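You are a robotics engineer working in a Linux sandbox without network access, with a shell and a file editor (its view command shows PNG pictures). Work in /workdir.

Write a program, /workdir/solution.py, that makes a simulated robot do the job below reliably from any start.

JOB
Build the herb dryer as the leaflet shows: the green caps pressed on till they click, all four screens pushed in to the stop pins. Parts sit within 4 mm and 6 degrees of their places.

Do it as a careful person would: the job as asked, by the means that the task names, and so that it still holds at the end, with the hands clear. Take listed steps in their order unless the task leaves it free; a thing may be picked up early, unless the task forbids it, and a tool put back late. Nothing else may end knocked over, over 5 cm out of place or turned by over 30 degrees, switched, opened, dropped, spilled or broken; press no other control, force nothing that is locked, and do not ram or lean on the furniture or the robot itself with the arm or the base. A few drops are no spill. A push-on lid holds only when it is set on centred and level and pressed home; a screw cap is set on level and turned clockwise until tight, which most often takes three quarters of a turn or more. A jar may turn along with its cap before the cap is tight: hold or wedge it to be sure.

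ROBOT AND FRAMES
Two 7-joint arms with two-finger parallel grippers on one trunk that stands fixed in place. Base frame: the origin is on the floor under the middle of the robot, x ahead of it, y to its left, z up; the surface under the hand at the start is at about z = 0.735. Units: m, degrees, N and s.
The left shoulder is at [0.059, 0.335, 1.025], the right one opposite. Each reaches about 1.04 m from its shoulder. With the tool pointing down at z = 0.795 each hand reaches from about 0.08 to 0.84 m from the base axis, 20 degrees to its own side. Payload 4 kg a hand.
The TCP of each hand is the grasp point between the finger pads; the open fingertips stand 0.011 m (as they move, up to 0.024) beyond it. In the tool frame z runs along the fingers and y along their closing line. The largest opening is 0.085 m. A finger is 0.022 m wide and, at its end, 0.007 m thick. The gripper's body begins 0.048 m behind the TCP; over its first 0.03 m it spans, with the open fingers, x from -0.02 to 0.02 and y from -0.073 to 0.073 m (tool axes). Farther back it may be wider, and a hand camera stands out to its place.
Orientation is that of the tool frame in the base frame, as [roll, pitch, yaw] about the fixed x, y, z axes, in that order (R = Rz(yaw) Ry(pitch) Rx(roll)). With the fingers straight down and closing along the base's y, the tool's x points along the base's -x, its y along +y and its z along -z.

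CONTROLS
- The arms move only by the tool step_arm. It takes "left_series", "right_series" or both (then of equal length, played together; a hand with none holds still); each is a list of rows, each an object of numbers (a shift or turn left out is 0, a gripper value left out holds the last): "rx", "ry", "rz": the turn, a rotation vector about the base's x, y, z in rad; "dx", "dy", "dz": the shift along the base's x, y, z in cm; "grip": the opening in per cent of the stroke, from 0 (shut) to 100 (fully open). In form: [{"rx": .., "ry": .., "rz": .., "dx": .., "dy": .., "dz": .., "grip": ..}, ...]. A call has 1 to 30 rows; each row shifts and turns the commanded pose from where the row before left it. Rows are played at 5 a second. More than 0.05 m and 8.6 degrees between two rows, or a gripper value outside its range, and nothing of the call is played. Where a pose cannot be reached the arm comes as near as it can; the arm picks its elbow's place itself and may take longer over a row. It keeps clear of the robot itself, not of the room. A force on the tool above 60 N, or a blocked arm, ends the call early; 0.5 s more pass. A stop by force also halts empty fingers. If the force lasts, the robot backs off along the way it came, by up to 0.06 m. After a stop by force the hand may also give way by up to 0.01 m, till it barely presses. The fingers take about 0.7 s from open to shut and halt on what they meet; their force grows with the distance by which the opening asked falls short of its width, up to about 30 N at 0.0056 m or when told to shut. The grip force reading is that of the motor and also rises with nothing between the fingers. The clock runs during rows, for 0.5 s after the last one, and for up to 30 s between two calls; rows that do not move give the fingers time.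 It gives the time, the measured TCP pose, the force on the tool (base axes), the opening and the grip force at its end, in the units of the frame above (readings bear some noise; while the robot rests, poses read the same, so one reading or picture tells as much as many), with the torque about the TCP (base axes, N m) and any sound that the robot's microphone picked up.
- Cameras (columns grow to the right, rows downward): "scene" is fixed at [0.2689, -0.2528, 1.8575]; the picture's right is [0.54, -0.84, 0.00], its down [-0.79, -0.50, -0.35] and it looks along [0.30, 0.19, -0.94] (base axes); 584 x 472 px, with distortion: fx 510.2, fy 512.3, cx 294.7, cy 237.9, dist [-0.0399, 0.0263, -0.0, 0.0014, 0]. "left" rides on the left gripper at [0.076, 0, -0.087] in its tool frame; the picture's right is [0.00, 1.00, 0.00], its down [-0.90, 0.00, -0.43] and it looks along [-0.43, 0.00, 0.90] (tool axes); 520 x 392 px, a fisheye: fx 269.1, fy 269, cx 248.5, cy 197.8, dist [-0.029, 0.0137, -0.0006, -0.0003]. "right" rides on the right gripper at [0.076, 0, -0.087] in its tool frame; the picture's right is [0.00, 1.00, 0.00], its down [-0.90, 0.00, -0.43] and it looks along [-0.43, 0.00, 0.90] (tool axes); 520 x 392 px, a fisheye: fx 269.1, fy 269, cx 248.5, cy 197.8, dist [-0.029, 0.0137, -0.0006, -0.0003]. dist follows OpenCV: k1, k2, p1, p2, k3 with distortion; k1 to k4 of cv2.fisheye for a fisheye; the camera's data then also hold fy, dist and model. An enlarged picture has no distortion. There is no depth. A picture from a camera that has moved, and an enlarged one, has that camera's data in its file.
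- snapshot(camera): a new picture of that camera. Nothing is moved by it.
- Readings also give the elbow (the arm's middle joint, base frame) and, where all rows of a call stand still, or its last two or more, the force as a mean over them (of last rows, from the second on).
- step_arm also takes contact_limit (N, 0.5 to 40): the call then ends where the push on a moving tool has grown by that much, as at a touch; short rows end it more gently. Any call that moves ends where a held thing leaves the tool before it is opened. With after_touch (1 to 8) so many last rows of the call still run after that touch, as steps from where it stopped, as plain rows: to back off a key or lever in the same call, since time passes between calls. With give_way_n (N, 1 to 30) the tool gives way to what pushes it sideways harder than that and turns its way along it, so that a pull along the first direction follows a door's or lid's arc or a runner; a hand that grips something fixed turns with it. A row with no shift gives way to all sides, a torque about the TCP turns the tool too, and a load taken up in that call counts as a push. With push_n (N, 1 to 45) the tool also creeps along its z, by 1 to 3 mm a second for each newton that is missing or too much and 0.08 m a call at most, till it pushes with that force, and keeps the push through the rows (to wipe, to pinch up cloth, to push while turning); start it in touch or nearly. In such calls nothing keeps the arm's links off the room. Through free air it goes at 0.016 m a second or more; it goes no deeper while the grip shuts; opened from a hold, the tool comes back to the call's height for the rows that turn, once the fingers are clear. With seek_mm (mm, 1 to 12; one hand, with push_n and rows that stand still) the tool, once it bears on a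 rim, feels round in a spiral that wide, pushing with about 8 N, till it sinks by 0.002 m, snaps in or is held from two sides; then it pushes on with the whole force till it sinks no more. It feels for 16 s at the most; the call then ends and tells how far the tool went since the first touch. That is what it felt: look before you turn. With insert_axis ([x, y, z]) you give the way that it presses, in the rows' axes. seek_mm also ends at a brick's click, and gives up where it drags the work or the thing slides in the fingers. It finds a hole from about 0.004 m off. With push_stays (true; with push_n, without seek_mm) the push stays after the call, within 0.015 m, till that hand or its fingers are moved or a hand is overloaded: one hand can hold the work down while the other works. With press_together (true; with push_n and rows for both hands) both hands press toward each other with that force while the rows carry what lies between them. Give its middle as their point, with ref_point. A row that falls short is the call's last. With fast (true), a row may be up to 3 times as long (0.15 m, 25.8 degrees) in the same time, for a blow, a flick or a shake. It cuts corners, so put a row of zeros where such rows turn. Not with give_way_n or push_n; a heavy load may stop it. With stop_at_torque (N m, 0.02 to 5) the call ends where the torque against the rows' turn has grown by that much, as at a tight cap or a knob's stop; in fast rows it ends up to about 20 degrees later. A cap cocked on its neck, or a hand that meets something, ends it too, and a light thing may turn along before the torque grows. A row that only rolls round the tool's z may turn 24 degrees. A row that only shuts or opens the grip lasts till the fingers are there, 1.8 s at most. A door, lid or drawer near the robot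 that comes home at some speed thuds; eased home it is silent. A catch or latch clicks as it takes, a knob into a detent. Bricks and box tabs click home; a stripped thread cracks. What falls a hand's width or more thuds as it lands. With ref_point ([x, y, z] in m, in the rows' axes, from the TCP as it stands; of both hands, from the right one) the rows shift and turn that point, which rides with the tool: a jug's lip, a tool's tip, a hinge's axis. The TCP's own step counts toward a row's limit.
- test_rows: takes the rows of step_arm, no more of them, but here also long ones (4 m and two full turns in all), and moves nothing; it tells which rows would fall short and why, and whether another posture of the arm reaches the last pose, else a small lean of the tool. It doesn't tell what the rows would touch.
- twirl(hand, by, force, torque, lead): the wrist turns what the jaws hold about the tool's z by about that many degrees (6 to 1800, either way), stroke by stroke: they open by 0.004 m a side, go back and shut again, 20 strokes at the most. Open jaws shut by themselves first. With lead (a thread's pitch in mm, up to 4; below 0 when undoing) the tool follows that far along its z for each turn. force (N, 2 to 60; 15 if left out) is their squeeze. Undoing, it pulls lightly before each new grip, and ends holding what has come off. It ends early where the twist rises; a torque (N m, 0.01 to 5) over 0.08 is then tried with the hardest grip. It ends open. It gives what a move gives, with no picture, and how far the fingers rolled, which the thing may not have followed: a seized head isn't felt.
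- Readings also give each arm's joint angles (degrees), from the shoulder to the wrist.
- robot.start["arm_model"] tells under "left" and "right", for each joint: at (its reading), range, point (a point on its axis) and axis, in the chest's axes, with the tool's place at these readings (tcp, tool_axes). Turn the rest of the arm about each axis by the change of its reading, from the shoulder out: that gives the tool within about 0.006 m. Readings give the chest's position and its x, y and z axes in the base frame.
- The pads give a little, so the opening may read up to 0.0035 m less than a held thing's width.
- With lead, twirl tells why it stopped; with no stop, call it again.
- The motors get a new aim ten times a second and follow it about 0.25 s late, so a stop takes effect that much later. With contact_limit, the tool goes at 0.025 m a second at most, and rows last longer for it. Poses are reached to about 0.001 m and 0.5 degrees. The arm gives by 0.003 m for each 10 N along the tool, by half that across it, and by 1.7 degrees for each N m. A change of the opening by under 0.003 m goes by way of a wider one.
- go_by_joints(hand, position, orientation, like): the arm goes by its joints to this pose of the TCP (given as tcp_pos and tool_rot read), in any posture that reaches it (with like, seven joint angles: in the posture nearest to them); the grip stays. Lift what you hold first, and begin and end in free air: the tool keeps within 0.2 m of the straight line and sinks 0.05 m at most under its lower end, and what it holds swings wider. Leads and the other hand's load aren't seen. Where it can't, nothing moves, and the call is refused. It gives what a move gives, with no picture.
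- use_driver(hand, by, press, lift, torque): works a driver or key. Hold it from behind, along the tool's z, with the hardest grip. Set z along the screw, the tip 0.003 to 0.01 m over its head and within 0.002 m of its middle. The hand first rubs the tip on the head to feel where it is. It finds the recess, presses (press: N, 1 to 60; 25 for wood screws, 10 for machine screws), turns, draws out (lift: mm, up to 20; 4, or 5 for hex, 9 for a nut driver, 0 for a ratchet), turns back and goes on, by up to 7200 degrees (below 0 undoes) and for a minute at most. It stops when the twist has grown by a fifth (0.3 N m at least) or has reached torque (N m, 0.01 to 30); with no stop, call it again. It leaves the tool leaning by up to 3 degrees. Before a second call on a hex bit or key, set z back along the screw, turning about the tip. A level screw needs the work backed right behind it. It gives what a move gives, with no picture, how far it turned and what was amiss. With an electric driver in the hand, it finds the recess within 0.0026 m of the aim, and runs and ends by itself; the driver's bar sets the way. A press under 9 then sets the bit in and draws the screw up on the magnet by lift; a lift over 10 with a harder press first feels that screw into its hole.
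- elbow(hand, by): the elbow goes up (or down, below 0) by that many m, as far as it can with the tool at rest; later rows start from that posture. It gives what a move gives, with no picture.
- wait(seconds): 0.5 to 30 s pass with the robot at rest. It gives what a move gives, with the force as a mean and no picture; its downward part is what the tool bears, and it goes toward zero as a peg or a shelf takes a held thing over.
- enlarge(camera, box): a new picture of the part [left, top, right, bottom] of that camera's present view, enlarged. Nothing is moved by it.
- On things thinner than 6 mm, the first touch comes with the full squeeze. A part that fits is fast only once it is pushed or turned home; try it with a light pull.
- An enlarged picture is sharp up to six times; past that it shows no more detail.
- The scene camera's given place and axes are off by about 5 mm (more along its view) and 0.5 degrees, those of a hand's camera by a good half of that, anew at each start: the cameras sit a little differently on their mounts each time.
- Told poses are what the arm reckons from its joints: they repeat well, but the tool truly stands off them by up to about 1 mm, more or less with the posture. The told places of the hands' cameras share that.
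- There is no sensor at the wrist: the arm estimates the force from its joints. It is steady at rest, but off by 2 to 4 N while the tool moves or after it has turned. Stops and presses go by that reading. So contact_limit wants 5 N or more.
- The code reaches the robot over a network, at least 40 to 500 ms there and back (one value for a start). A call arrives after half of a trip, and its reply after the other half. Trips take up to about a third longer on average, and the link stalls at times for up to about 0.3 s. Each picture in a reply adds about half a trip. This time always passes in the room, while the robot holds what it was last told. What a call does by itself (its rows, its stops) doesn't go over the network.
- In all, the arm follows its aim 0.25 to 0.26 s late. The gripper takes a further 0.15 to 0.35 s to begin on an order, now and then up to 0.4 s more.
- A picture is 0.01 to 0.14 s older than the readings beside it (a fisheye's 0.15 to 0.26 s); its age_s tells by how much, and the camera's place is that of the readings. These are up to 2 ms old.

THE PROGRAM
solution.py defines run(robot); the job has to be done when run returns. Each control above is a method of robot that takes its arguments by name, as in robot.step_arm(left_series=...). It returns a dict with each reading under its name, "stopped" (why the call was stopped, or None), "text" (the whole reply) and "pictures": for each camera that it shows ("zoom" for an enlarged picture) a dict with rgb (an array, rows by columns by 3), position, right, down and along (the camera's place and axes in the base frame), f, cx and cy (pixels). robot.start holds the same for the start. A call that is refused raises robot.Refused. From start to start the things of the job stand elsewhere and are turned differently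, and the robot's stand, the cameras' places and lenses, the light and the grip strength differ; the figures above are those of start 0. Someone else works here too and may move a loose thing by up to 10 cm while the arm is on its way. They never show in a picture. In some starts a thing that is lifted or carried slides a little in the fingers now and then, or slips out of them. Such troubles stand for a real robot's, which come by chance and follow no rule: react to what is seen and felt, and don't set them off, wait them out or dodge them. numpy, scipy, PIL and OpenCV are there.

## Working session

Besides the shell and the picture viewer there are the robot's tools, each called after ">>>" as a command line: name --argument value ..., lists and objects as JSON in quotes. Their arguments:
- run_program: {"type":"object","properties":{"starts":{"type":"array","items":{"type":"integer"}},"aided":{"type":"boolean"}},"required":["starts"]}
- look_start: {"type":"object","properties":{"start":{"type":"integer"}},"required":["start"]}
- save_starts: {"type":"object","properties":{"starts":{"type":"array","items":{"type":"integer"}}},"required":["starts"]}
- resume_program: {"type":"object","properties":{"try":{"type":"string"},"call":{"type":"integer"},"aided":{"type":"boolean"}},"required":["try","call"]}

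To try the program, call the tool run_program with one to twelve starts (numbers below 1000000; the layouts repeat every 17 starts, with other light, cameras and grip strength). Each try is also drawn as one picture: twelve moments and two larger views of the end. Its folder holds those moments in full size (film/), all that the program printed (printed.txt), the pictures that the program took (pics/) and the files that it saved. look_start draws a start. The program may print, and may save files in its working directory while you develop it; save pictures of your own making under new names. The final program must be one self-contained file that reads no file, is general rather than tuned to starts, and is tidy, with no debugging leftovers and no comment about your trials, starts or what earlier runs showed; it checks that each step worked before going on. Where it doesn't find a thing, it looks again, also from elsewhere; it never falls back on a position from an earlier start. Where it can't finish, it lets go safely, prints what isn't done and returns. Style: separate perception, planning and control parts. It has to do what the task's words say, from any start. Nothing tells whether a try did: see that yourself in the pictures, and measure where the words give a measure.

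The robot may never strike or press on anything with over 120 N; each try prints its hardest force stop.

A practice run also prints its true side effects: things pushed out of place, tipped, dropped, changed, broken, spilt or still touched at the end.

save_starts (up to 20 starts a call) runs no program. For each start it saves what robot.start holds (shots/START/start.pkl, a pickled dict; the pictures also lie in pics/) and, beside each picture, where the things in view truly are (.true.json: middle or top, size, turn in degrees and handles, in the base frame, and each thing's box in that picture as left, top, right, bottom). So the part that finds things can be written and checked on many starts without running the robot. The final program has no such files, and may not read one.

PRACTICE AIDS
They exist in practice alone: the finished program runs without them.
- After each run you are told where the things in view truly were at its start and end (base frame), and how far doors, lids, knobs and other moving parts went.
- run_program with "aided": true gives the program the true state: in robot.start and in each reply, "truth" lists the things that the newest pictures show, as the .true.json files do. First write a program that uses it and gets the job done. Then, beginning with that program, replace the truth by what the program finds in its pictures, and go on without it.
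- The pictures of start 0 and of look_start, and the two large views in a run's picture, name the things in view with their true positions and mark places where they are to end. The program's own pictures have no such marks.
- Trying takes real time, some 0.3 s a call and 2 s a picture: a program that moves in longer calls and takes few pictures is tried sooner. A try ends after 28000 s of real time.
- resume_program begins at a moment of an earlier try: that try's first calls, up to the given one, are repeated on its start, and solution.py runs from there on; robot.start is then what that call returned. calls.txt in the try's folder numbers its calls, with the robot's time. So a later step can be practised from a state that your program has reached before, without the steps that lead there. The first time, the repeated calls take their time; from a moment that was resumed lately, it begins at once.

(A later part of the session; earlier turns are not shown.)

```bash
cd /workdir && ls && wc -l src/*.py && cat src/a_geometry.py src/b_fit.py
```

```text
D.npy
__pycache__
ana.py
build.sh
dev.py
devlog.py
ds.py
e1.py
e2.py
e3.py
e4.py
e5.py
ed.py
fake.py
lg.py
mont.py
par.sh
pics
rep.py
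runs
shots
sm.sh
solution.py
src
start0
state.py
t1.py
t10.py
t11.py
t12.py
t13.py
t14.py
t15.py
t16.py
t17.py
t18.py
t19.py
t2.py
t20.py
t21.py
t22.py
t23.py
t24.py
t25.py
t26.py
t27.py
t28.py
t29.py
t3.py
t30.py
t31.py
t32.py
t33.py
t34.py
t35.py
t36.py
t37.py
t4.py
t5.py
t6.py
t7.py
t8.py
t9.py
tt.py
x_press.py
x_room.py
xlib.py
   405 src/a_geometry.py
   270 src/b_fit.py
   357 src/c_find.py
    91 src/d_kin.py
   399 src/e_plan.py
   167 src/f_arm.py
   235 src/g_steps.py
   541 src/h_job.py
  2465 total
"""Builds the herb dryer: side frames, top rails, caps, stop pins, then the four screens.

The file has five parts: geometry (poses and the shapes of the kit), perception (finding and
measuring parts in the hand cameras), planning (grasps, postures, free paths), control (moving
one arm) and the job itself. Poses are 4 x 4 matrices in the robot's base frame, lengths are in
metres and angles in degrees; only the tables of shapes are in millimetres.
"""
import functools
import itertools
import re
from collections import namedtuple

import cv2
import numpy as np
from scipy.optimize import least_squares
from scipy.sparse.csgraph import dijkstra
from scipy.spatial.transform import Rotation

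# ======================================================================================
# Geometry
# ======================================================================================

MM = 0.001
UP = np.array([0.0, 0.0, 1.0])
LEVEL = np.eye(4)
HANDS = ("left", "right")
TABLE_HEIGHT = 0.735


def norm(v):
    return np.linalg.norm(v, axis=-1)


def unit(v):
    return v / np.maximum(norm(v), 1e-12)[..., None]


def shift(x=0.0, y=0.0, z=0.0):
    pose = np.eye(4)
    pose[:3, 3] = x, y, z
    return pose


def turn(axes, degrees):
    pose = np.eye(4)
    pose[:3, :3] = Rotation.from_euler(axes, degrees, degrees=True).as_matrix()
    return pose


def inv(pose):
    return np.linalg.inv(pose)


def apply(pose, points):
    """Maps points by one pose, or a list of points by each pose of a stack."""
    offset = pose[:3, 3] if pose.ndim == 2 else pose[..., None, :3, 3]
    return np.asarray(points, float) @ np.swapaxes(pose[..., :3, :3], -1, -2) + offset


def from_twist(twist):
    """The pose for a shift and a rotation vector (rad), given as six numbers."""
    pose = shift(*twist[:3])
    pose[:3, :3] = Rotation.from_rotvec(twist[3:]).as_matrix()
    return pose


def to_twist(pose):
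    return np.r_[pose[:3, 3], Rotation.from_matrix(pose[:3, :3]).as_rotvec()]


def step_between(start, end):
    """The shift and the rotation vector, in base axes, that lead from one pose to another."""
    spin = Rotation.from_matrix(end[:3, :3] @ start[:3, :3].T).as_rotvec()
    return np.r_[end[:3, 3] - start[:3, 3], spin]


def stepped(pose, step):
    """The pose after such a step."""
    result = from_twist(step) @ pose
    result[:3, 3] = pose[:3, 3] + step[:3]
    return result


def angle_between(a, b):
    return np.degrees(np.arccos(np.clip(np.sum(unit(a) * unit(b), axis=-1), -1, 1)))


def heading(v):
    return np.degrees(np.arctan2(v[1], v[0]))


def roll_pitch_yaw(pose):
    yaw = heading(pose[:, 0])
    rest = turn("z", -yaw) @ pose
    return np.array([heading((rest[1, 1], -rest[1, 2])), heading((rest[0, 0], -rest[2, 0])), yaw])


def along(point, axis):
    """A pose at the point whose z runs along the axis."""
    tilt = angle_between(axis, UP)
    return shift(*point) @ turn("ZYZ", [heading(axis), tilt, -heading(axis)])


def ring(x, y, z, radius, count=48):
    a = np.linspace(0, 2 * np.pi, count + 1)
    return np.c_[x + radius * np.cos(a), y + radius * np.sin(a), np.full(count + 1, float(z))]


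def rectangle(x0, x1, y0, y1, z):
    return [(x0, y0, z), (x1, y0, z), (x1, y1, z), (x0, y1, z), (x0, y0, z)]


def lathe(x, y, profile):
    """The vertices of a turned piece with the given (radius, height) profile."""
    return np.vstack([ring(x, y, z, radius) for radius, z in profile])


def fillet(radius, z, size):
    """The profile of a rounded rim: an upper one for a size above 0, else a lower one."""
    return [(radius - abs(size) * (1 - np.cos(a)), z - size * (1 - np.sin(a)))
            for a in np.linspace(0, np.pi / 2, 6)]


class Shape:
    """A rigid form.

    Its volume is made of boxes (x0, x1, y0, y1, z0, z1) and upright rods (x, y, z0, z1, radius).
    It is recognised by sharp edges, by the outlines of round pieces and by the colours at points
    inside it. It can lie in the attitudes of `rests` and is the same after each of `twins`."""

    def __init__(self, name, boxes=(), rods=(), edges=(), rounds=(), colours=None, rests=(LEVEL,),
                 twins=(LEVEL,)):
        self.name, self.rests, self.twins = name, rests, np.asarray(twins)
        self.boxes = np.array(boxes, float).reshape(-1, 3, 2) * MM
        self.rods = np.array(rods, float).reshape(-1, 5) * MM
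        segments = [pair for line in edges for pair in zip(line[:-1], line[1:])]
        self.segments = np.array(segments, float).reshape(-1, 2, 3) * MM
        self.rounds = [np.array(vertices, float) * MM for vertices in rounds]
        self.colours = {name: np.array(at, float) * MM for name, at in (colours or {}).items()}
        bounds = np.array([*self.boxes, *[[(x - r, x + r), (y - r, y + r), (z0, z1)]
                                          for x, y, z0, z1, r in self.rods]])
        self.corners = np.array([corner for box in bounds for corner in itertools.product(*box)])
        self.low, self.high = self.corners.min(0), self.corners.max(0)
        self.middle, self.radius = (self.low + self.high) / 2, norm(self.high - self.low) / 2

    def surface(self):
        """Points on the volume's skin, closer together on small pieces."""
        def span(a, b):
            return np.linspace(a, b, int(np.ceil((b - a) / (10 * MM) + 0.5)) + 1)

        points = []
        for box in self.boxes:
            grid = np.stack(np.meshgrid(*[span(*ends) for ends in box]), -1).reshape(-1, 3)
            points.append(grid[np.isclose(grid[..., None], box).any((1, 2))])
        for x, y, z0, z1, radius in self.rods:
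            count = max(12, int(2 * np.pi * radius / (10 * MM)))
            points += [ring(x, y, z, radius, count)[1:] for z in span(z0, z1)]
        return np.vstack(points)

    def lying(self, rest):
        """The pose in which it lies on the plane z = 0, with its middle over the origin."""
        x, y, _ = apply(rest, self.middle)
        return shift(-x, -y, -apply(rest, self.surface)[:, 2].min()) @ rest

    def distance(self, points):
        """The signed distance of each point from the volume."""
        at = np.ascontiguousarray(points.T)
        gaps = [np.maximum(box[:, :1] - at, at - box[:, 1:]) for box in self.boxes]
        gaps += [np.array([np.hypot(at[0] - x, at[1] - y) - radius,
                           np.maximum(z0 - at[2], at[2] - z1)])
                 for x, y, z0, z1, radius in self.rods]
        return np.min([np.sqrt((np.maximum(gap, 0) ** 2).sum(0)) + np.minimum(gap.max(0), 0)
                       for gap in gaps], axis=0)

    def hides(self, points, eye, own=False, skin=0.25 * MM):
        """Tells for each point whether its line of sight to the eye runs through the volume.
        The shape's own points are not hidden by the piece that they lie in."""
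        ray = eye - points + 1e-12
        crossings = []
        for box in self.boxes:
            t = (box + (skin, -skin) - points[..., None]) / ray[..., None]
            crossings.append((t.min(2).max(1), t.max(2).min(1)))
        for x, y, z0, z1, radius in self.rods:
            t = (np.array([z0 + skin, z1 - skin]) - points[:, 2:]) / ray[:, 2:]
            offset, speed = points[:, :2] - (x, y), norm(ray[:, :2])
            nearest = -np.sum(offset * ray[:, :2], axis=1) / speed ** 2
            miss = norm(offset + nearest[:, None] * ray[:, :2])
            half = np.sqrt(np.maximum((radius - skin) ** 2 - miss ** 2, 0)) / speed
            crossings.append((np.maximum(t.min(1), nearest - half),
                              np.minimum(t.max(1), nearest + half)))
        return np.any([((enter if own else leave) > 0) & (enter < leave) & (leave < 1)
                       for enter, leave in crossings], axis=0)

    def outline(self, eye):
        """The line segments that can show as edges from the eye."""
        segments = [self.segments]
        for vertices in self.rounds:
            local = apply(inv(along(eye, vertices.mean(0) - eye)), vertices)
            flat = (1000 * local[:, :2] / local[:, 2:]).astype(np.float32)
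            corners = vertices[cv2.convexHull(flat, returnPoints=False)[:, 0]]
            segments.append(np.stack([corners, np.roll(corners, -1, axis=0)], axis=1))
        return np.vstack(segments)


class Body:
    """A shape at a pose."""

    def __init__(self, shape, pose):
        self.shape, self.pose = shape, pose

    @property
    def middle(self):
        return apply(self.pose, self.shape.middle)

    @property
    def surface(self):
        return apply(self.pose, self.shape.surface)

    @property
    def top(self):
        return self.pose @ shift(z=self.shape.high[2])

    def distance(self, points, horizon):
        """The signed distance of each point from the body, up to the horizon."""
        local = apply(inv(self.pose), points)
        inside = (local > self.shape.low - horizon) & (local < self.shape.high + horizon)
        near = inside[..., 0] & inside[..., 1] & inside[..., 2]
        distances = np.full(near.shape, float(horizon))
        if near.any():
            distances[near] = np.minimum(self.shape.distance(local[near]), horizon)
        return distances

    def nearest_twin(self, pose):
        """Of all poses that look like the given one, that which is nearest to the body's own."""
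        if self.shape.twins is ROUND:
            relative = inv(self.pose) @ pose
            return self.pose @ along(relative[:3, 3], relative[:3, 2])
        return max(pose @ self.shape.twins, key=lambda twin: np.trace(inv(self.pose) @ twin))

    def is_near(self, pose, mm, degrees):
        twin = self.nearest_twin(pose)
        return (norm(apply(twin, self.shape.middle) - self.middle) < mm * MM
                and norm(step_between(self.pose, twin)[3:]) < np.radians(degrees))

    def hides(self, points, eye, own=False):
        return self.shape.hides(apply(inv(self.pose), points), apply(inv(self.pose), eye), own)

    def edge_points(self, eye, spacing, within=None, most=1200):
        """Evenly spaced points on the edges that face the eye, and the edges' directions.
        `within` tells which points are wanted at all."""
        ends = apply(self.pose, self.shape.outline(apply(inv(self.pose), eye)))
        runs = ends[:, 1] - ends[:, 0]
        spans = np.r_[0, np.cumsum(norm(np.cross(runs, unit(ends.mean(1) - eye))) + 1e-9)]
        place = np.interp(np.arange(0.3 * MM, spans[-1], spacing), spans, np.arange(len(spans)))
        index = place.astype(int)
        points = ends[index, 0] + (place - index)[:, None] * runs[index]
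        chosen = np.flatnonzero(within(points)) if within else np.arange(len(points))
        chosen = chosen[::len(chosen) // most + 1]
        chosen = chosen[~self.hides(points[chosen], eye, own=True)]
        return points[chosen], unit(runs[index[chosen]])


def bodies_near(bodies, points, horizon):
    """Those of the bodies that come within the horizon of the points' bounding box."""
    coordinates = np.ascontiguousarray(points.reshape(-1, 3).T)
    low, high = coordinates.min(1) - horizon, coordinates.max(1) + horizon
    corners = [apply(body.pose, body.shape.corners) for body in bodies]
    return [body for body, at in zip(bodies, corners)
            if np.all(at.min(0) < high) and np.all(at.max(0) > low)]


def clearance(bodies, points, horizon):
    """The distance of each point from the nearest of the bodies, up to the horizon."""
    distances = np.full(points.shape[:-1], float(horizon))
    for body in bodies_near(bodies, points, horizon):
        distances = np.minimum(distances, body.distance(points, horizon))
    return distances


ROUND = np.array([turn("z", angle) for angle in range(0, 360, 15)])


# The base's frame lies in the middle of its top face, with x from the label to the pin holes.
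BASE = Shape(
    "base", boxes=[(-78, 78, -110, 110, -26, 0)],
    edges=[rectangle(-78, 78, -110, 110, 0), rectangle(-61, 61, 76, 86, 0),
           rectangle(-61, 61, -86, -76, 0), ring(48, 35, 0, 5), ring(48, -35, 0, 5)],
    colours={"brown": list(itertools.product((-70, 0, 70), (-100, -50, 0, 50, 100), (-1,)))})
SLOT_DEPTH = 18 * MM
DRYER = Shape("whole dryer", boxes=[(-80, 78, -110, 110, 0, 180)])

# The work board, its holders, the table and the walls with their shelves are given in the frame
# that the base has at the start.
BOARD = Shape("work board", boxes=[(-210, 90, -400, 400, -35, -26)])
HOLDERS = Shape("holders", boxes=[(-41, 61, y - 5, y + 5, -26, -7) for y in (-350, -330, 330, 350)]
                + [(-119, -91, y - 14, y + 14, -26, 19) for y in (-340, 340)])
TABLE = Shape("table", boxes=[(-250, 550, -570, 630, -200, -35)])
WALLS = Shape("walls", boxes=[(-900, 550, 615, 900, -200, 1200), (540, 800, -900, 900, -200, 1200),
                              (205, 550, -900, 900, 700, 1200), (330, 550, -900, 900, 590, 700)])
TRUNK = Shape("trunk", boxes=[(-150, 150, -450, 450, 600, 750)],
              rods=[(-50, 0, 700, 2000, 50), (59, -335, 700, 1080, 55), (59, 335, 700, 1080, 55)])
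LINK = Shape("link", rods=[(0, 0, -50, 370, 60)])

# The leaflet stands on the middle of its lower edge and leans back.
LEAFLET = Shape(
    "leaflet", boxes=[(0, 30, -210, 210, 0, 300)], rests=[turn("y", 30)],
    edges=[[(0, -210, 150), (0, -210, 0), (0, 210, 0), (0, 210, 150)]],
    colours={"white": [(0, y, z) for y in range(-200, 201, 50) for z in (8, 20)]})

# A side frame stands on its origin, with the runners toward its +y.
RUNNER_TOPS = (27.5, 59.5, 91.5, 123.5)
FRAME = Shape(
    "side frame",
    boxes=[(-60, 60, -4.5, 4.5, 0, 29), (-60, 60, -4.5, 4.5, 143, 164.7),
           (-60, -38.2, -4.5, 4.5, 0, 164.7), (38.2, 60, -4.5, 4.5, 0, 164.7)]
    + [(-x, x, 4, 13.5, z - 6, z - drop) for z in RUNNER_TOPS for x, drop in ((60, 3), (52, 0))],
    rods=[(x, 0, 164, 186, 4) for x in (-48.2, 48.2)],
    edges=[[(-x, y, z0), (-x, y, z1), (x, y, z1), (x, y, z0), (-x, y, z0)]
           for y in (-4.45, 4.45) for x, z0, z1 in ((60, 0, 164.7), (38.2, 29, 143))]
    + [[(x, -4.5, z), (x, 4.5, z)] for x in (-60, 60) for z in (0, 164.7)]
    + [rectangle(-60, 60, 4.5, 13.5, z - 6) for z in RUNNER_TOPS]
    + [[(-60, 13.5, z - 6), (-60, 13.5, z - 3), (-52, 13.5, z), (52, 13.5, z), (60, 13.5, z - 3),
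        (60, 13.5, z - 6)] for z in RUNNER_TOPS]
    + [[(-60, 13.5, z - 3), (-60, 4.5, z - 3), (-52, 4.5, z), (52, 4.5, z), (60, 4.5, z - 3),
< truncated lines 403-450 >
... (0, 180)],
    PIN: [shift(-0.105, y, -0.026) for y in (-0.34, 0.34)]}

# In the tool frame: the hand camera, the line of sight that passes well clear of the fingers, and
# a frame at the TCP whose z leads away from the camera.
CAMERA = shift(0.076, 0, -0.0865) @ turn("YZ", [-25.5, 90])
SIGHT = CAMERA @ turn("x", 13)
FROM_CAMERA = along((0, 0, 0), -CAMERA[:3, 3])


def fingertip(gap):
    """How far the fingertips stand beyond the TCP at this opening."""
    return np.sqrt(0.05715 ** 2 - (gap / 2 - 0.005) ** 2) - 0.033


@functools.lru_cache(maxsize=None)
def gripper_shape(gap_mm):
    """The hand with its cameras and the wrist, in the tool frame."""
    half, tip = gap_mm / 2, fingertip(gap_mm * MM) / MM
    finger = [(11, half, half + 7, tip - 38, tip), (11, half + 6, half + 14, tip - 38, tip - 6),
              (18, half, half + 31, tip - 52, tip - 32),
              (19, min(half, 14), max(half + 32, 56), -50, tip - 50)]
    return Shape(
        "gripper",
        boxes=[(-x, x, *sorted((side * y0, side * y1)), z0, z1)
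               for side in (-1, 1) for x, y0, y1, z0, z1 in finger]
        + [(-20, 20, -73, 73, -95, -48), (60, 98, -15, 15, -116, -76), (35, 62, -8, 8, -125, -100),
           (35, 80, -48, 48, -162, -128), (-57, -32, -15, 15, -120, -77)],
        rods=[(0, 0, -270, -88, 38)])


def gripper(gap):
    return gripper_shape(int(round(np.clip(gap / MM, 0, 85))))


# ======================================================================================
# Perception
# ======================================================================================

Fit = namedtuple("Fit", "pose support covariance")

# Ranges of redness and of yellowness, counted from the colour of the work board.
COLOURS = {"brown": ((0.08, 0.33), (-0.35, 0.6)), "yellow": ((-0.2, 0.05), (0.06, 2)),
           "green": ((-9, -0.27), (-0.26, 2)), "red": ((0.5, 9), (-2, 2)),
           "white": ((-0.07, 0.06), (-0.4, -0.12))}


def sample(image, pixels):
    pixels = pixels.astype(np.float32)
    return cv2.remap(image, pixels[..., 0], pixels[..., 1], cv2.INTER_CUBIC)


def tint(rgb):
    """Redness and yellowness; neither changes much with shade."""
    red, green, blue = np.moveaxis(np.log(np.maximum(rgb, 0) + 4.0), -1, 0)
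    return np.stack([red - green - 0.45 * (green - blue), green - blue], axis=-1)


def wood_tint(rgb):
    """The tint of the pale wood, which is the commonest yellowish thing in a wide picture."""
    tints = tint(cv2.blur(np.asarray(rgb, np.float32), (3, 3)))[np.mean(rgb, axis=-1) > 50]
    return np.median(tints[tints[:, 1] > np.percentile(tints[:, 1], 97) - 0.25], axis=0)


def has_colour(tints, name):
    low, high = np.transpose(COLOURS[name])
    return np.all((tints > low) & (tints < high), axis=-1)


def contrast(rgb, blur):
    """Relative slopes of brightness and of two colour differences, along columns and rows."""
    mix = np.array([[1, 1, 1], [3, -3, 0], [1.5, 1.5, -3]], np.float32) / 3
    image = cv2.GaussianBlur(rgb @ mix.T, (0, 0), blur)
    level = np.maximum(cv2.GaussianBlur(image[..., 0], (0, 0), 4 * blur + 4), 0)[..., None] + 15
    gain = 2.5 * np.hypot(blur, 1) / 8 / level
    return [(cv2.Sobel(image, -1, *order) * gain).astype(np.float32) for order in ((1, 0), (0, 1))]


def edge_response(slopes, across):
    """How clearly (0 to 1) the slopes show an edge that lies across the given direction."""
    u, v = across[..., :1], across[..., 1:]
    strength = np.maximum(norm(u * slopes[0] + v * slopes[1])
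                          - norm(v * slopes[0] - u * slopes[1]), 0)
    return strength / (strength + 0.15)


class View:
    """A picture with the camera's pose, the gripper that stands in it and the board's tint.
    `doubt` is how far (mm) the things in it may seem off their places."""

    def __init__(self, picture, pose, hand, board_tint):
        self.rgb = np.asarray(picture["rgb"], np.float32)
        self.focal, self.centre = picture["f"], np.array([picture["cx"], picture["cy"]])
        self.fisheye = picture["dist"] if picture.get("model") == "fisheye" else None
        self.size = np.array(self.rgb.shape[1::-1])
        self.pose, self.hand, self.board_tint = pose, hand, board_tint
        self.doubt, self._slopes = 0.8, {}

    @property
    def eye(self):
        return self.pose[:3, 3]

    def project(self, points):
        local = apply(inv(self.pose), points)
        if self.fisheye is None:
            return self.focal * local[..., :2] / np.maximum(local[..., 2:], 1e-3) + self.centre
        angle = np.arctan2(norm(local[..., :2]), local[..., 2])
        radius = angle * np.polyval([*self.fisheye[::-1], 1], np.minimum(angle, 1.3) ** 2)
        return self.focal * radius[..., None] * unit(local[..., :2]) + self.centre

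    def contains(self, points):
        pixels = self.project(points)
        return np.all((pixels > 3) & (pixels < self.size - 4), axis=-1)

    def sees(self, points, bodies):
        """Tells which points are in the picture and hidden by neither the bodies nor the hand."""
        seen = self.contains(points)
        for body in bodies_near([self.hand, *bodies], np.vstack([points, self.eye]), 0):
            seen[seen] = ~body.hides(points[seen], self.eye)
        return seen

    def slopes(self, blur):
        if blur not in self._slopes:
            self._slopes[blur] = contrast(self.rgb, blur)
        return self._slopes[blur]

    def colours(self, points):
        """The mean colour of a few pixels around each point."""
        patch = self.project(points)[:, None] + ring(0, 0, 0, 1.2, 6)[1:, :2]
        return sample(self.rgb, patch).mean(1)


class EdgeProbes:
    """Short scans across the edges that a body should show, `reach` to either side.

    points: where each scan crosses its edge; normals: the direction in space that it measures;
    pixel: what one pixel spans there; response: the edge strength (0 to 1) along the scan."""

    STEPS = 24

    def __init__(self, body, views, others, reach):
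        scans = [self._scan(body, view, others, reach) for view in views]
        self.points, self.normals, self.pixel, self.step, self.response = (
            np.concatenate(column) for column in zip(*scans))

    def _scan(self, body, view, others, reach):
        spacing = max(0.5 * MM, 0.8 * norm(body.middle - view.eye) / view.focal)
        points, tangents = body.edge_points(view.eye, min(spacing, MM), view.contains)
        seen = view.sees(points, others)
        points, tangents = points[seen], tangents[seen]
        if not len(points):
            return points, points, np.zeros(0), np.zeros(0), np.zeros((0, 2 * self.STEPS + 1))
        normals = unit(np.cross(tangents, points - view.eye))
        pixels = view.project(points)
        across = unit(view.project(points + 1e-4 * tangents) - pixels)[:, ::-1] * (1, -1)
        scale = np.sum((view.project(points + 1e-4 * normals) - pixels) * across, axis=1) / 1e-4
        pixel = 1 / np.abs(scale)
        step = np.maximum(reach, 3 * pixel) / self.STEPS
        offsets = np.outer(step * scale, np.arange(-self.STEPS, self.STEPS + 1))
        scan = pixels[:, None] + offsets[..., None] * across[:, None]
        blur = 0.9 * 2 ** np.clip(np.round(np.log2(np.median(step / pixel))), 0, 3)
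        slopes = [sample(image, scan) for image in view.slopes(blur)]
        return points, normals, pixel, step, edge_response(slopes, across[:, None])

    def jacobian(self, frame):
        """How far each edge moves along its normal for a twist of the body about the frame."""
        normals = self.normals @ frame[:3, :3]
        return np.c_[normals, np.cross(apply(inv(frame), self.points), normals)]

    def best_twist(self, frame, spread):
        """Searches the twists within the spread for the one that lays most edges on edges."""
        rng = np.random.default_rng(0)
        moves = (self.jacobian(frame) / self.step[:, None]).astype(np.float32)
        rows = np.arange(len(moves))
        best = np.zeros((1, 6))
        for width, blur in ((1.0, 3.0), (0.4, 2.0), (0.2, 1.2), (0.1, 0.8), (0.04, 0.8)):
            response = cv2.GaussianBlur(self.response, (15, 1), blur)
            response[:, 0] = response[:, -1] = response.mean(1)
            twists = best[rng.integers(len(best), size=1500)]
            twists = np.vstack([best, twists + rng.normal(size=twists.shape) * spread * width])
            columns = (twists.astype(np.float32) @ moves.T + self.STEPS + 0.5).astype(np.int32)
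            score = response[rows, np.clip(columns, 0, 2 * self.STEPS)].mean(1)
            score -= 0.001 * np.sum((twists / spread) ** 2, axis=1)
            best = twists[np.argsort(-score)[:25]]
        return best[0]

    def nearest_edges(self):
        """The offset and the strength of the clearest edge near the middle of each scan."""
        before, here, after = self.response[:, :-2], self.response[:, 1:-1], self.response[:, 2:]
        columns = np.arange(1 - self.STEPS, self.STEPS)
        peaks = np.where((here > before) & (here >= after), here, 0)
        best = np.argmax(peaks / (1 + (2.5 * columns / self.STEPS) ** 2), axis=1)
        at = np.arange(len(best)), best
        between = (after[at] - before[at]) / np.maximum(2 * here[at] - before[at] - after[at], 1e-6)
        return (columns[best] + np.clip(between / 2, -1, 1)) * self.step, peaks[at]


def leeway(mm, degrees):
    """The spread of a twist: shifts along and turns about a frame's three axes."""
    return np.r_[np.ones(3) * mm * MM, np.ones(3) * np.radians(degrees)]


def fit_body(body, views, others, spread, frame=None):
    """Moves a body, by about the spread at most, till its edges lie on those in the views.

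    The spread is taken about the frame (the body's own if left out); the other bodies may hide
    edges. An outline may seem to swell a little, so its size says little about its distance. The
    result's support is the share of the expected edges that were found."""
    frame = body.pose if frame is None else frame
    others = [other for other in others if other.shape not in (BOARD, TABLE)]
    twist, unseen = np.zeros(6), Fit(body.pose, 0.0, np.diag(spread ** 2))

    def moved():
        return Body(body.shape, frame @ from_twist(twist) @ inv(frame) @ body.pose)

    def probe(reach):
        return EdgeProbes(moved(), views, others, reach)

    probes = probe(MM)
    if len(probes.points) < 20:
        return unseen
    reach = np.clip(2.5 * np.percentile(norm(probes.jacobian(frame) * spread), 80), 2 * MM, 0.04)
    search = spread
    while reach > 1.9 * MM and len((probes := probe(reach)).points) >= 20:
        twist = to_twist(from_twist(probes.best_twist(frame, search)) @ from_twist(twist))
        reach, search = reach / 3, search / 3
    for reach in (2 * MM, 1.2 * MM, 0.8 * MM, 0.8 * MM):
        probes = probe(reach)
        if len(probes.points) < 20:
            return unseen
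        offsets, strength = probes.nearest_edges()
        swell = np.sum(probes.normals * unit(probes.points - moved().middle), axis=1)
        jacobian, change = np.c_[probes.jacobian(frame), swell], np.zeros(7)
        prior = np.r_[spread, 0.25 * MM] ** -2
        noise = np.hypot(0.4 * probes.pixel, 0.12 * MM)
        for slack in (3.0, 2.0, 1.5, 1.5):
            misfit = (offsets - jacobian @ change) / (slack * noise)
            weights = strength ** 2 / (1 + misfit ** 2) / noise ** 2 * 0.2
            normal = jacobian.T @ (weights[:, None] * jacobian) + np.diag(prior)
            change = inv(normal) @ (jacobian.T @ (weights * offsets) - np.r_[twist, 0] * prior)
        twist = to_twist(from_twist(change[:6]) @ from_twist(twist))
    found = (strength > 0.3) & (np.abs(offsets - jacobian @ change) < 2.5 * noise)
    return Fit(moved().pose, found.mean(), inv(normal[:6, :6]))


def fit_warily(body, views, others, narrow, wide, frame):
    """Fits within the narrow spread, or within the wide one where that does clearly better.
    Gives the fit and whether it took the wide spread."""
    fit = fit_body(body, views, others, narrow, frame)
    other = fit_body(body, views, others, wide, frame) if fit.support < 0.92 else fit
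    return (other, True) if other.support > fit.support + 0.08 else (fit, False)


def covariance_about(target, spread, source):
    """The covariance, about the target frame, of twists that spread about the source frame."""
    link = inv(target) @ source
    twists = np.array([to_twist(link @ from_twist(one) @ inv(link)) for one in np.diag(spread)])
    return twists.T @ twists


def fit_together(body, outlooks, others, spread, frame, point):
    """Fits a body in each outlook (a list of views from one place) and blends the results. An
    outlook is trusted most near the point, and little along its line of sight. Where outlooks
    disagree, the support is less; one that cannot see the body counts as undecided."""
    fits = [fit_body(body, views, others, spread, frame) for views in outlooks]
    twists = np.array([to_twist(inv(frame) @ fit.pose @ inv(body.pose) @ frame) for fit in fits])
    prior, weights, pulls = np.diag(spread ** -2), [], []
    for (view, *_), fit, twist in zip(outlooks, fits, twists):
        doubt = covariance_about(frame, leeway((view.doubt, view.doubt, 3), (0.5, 0.5, 0.2)),
                                 along(point, view.eye - point))
        evidence = inv(fit.covariance) - prior
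        damping = inv(np.eye(6) + evidence @ doubt)
        weights.append(damping @ evidence)
        pulls.append(damping @ inv(fit.covariance) @ twist)
    covariance = inv(prior + sum(weights))
    blend = covariance @ sum(pulls)
    discord = sum(misfit @ weight @ misfit for misfit, weight in zip(twists - blend, weights))
    return Fit(frame @ from_twist(blend) @ inv(frame) @ body.pose,
               np.mean([fit.support or 0.5 for fit in fits]) - 0.002 * discord, covariance)


def fit_held(part, tool, hold, outlooks, others, point):
    """Finds how a part sits between the pads: still as it was gripped, unless the outlooks clearly
    show that it has slid or turned."""
    def fit_from(pose):
        return fit_together(Body(part.shape, pose), outlooks, others,
                            leeway((1.5, 1, 1.5), (0.8, 1.2, 0.8)), tool, point)

    gripped = Body(part.shape, tool @ hold)
    steady = fit_from(gripped.pose)
    if steady.support > 0.91:
        return steady
    starts = [fit_body(gripped, views, others, leeway((5, 1, 5), (1, 8, 1)), tool).pose
              for views in outlooks + [sum(outlooks, [])] * (len(outlooks) > 1)]
    if not part.is_near(gripped.pose, 4, 3):
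        starts.append(part.pose)
    slid = max(map(fit_from, starts), key=lambda fit: fit.support)
    return slid if slid.support > steady.support + 0.1 / len(outlooks) else steady


def is_exact(shape, fit):
    """Whether a fit from close by can be trusted. A cap looks much the same however it lies."""
    return fit.support > (0.7 if shape is CAP else 0.5)
```

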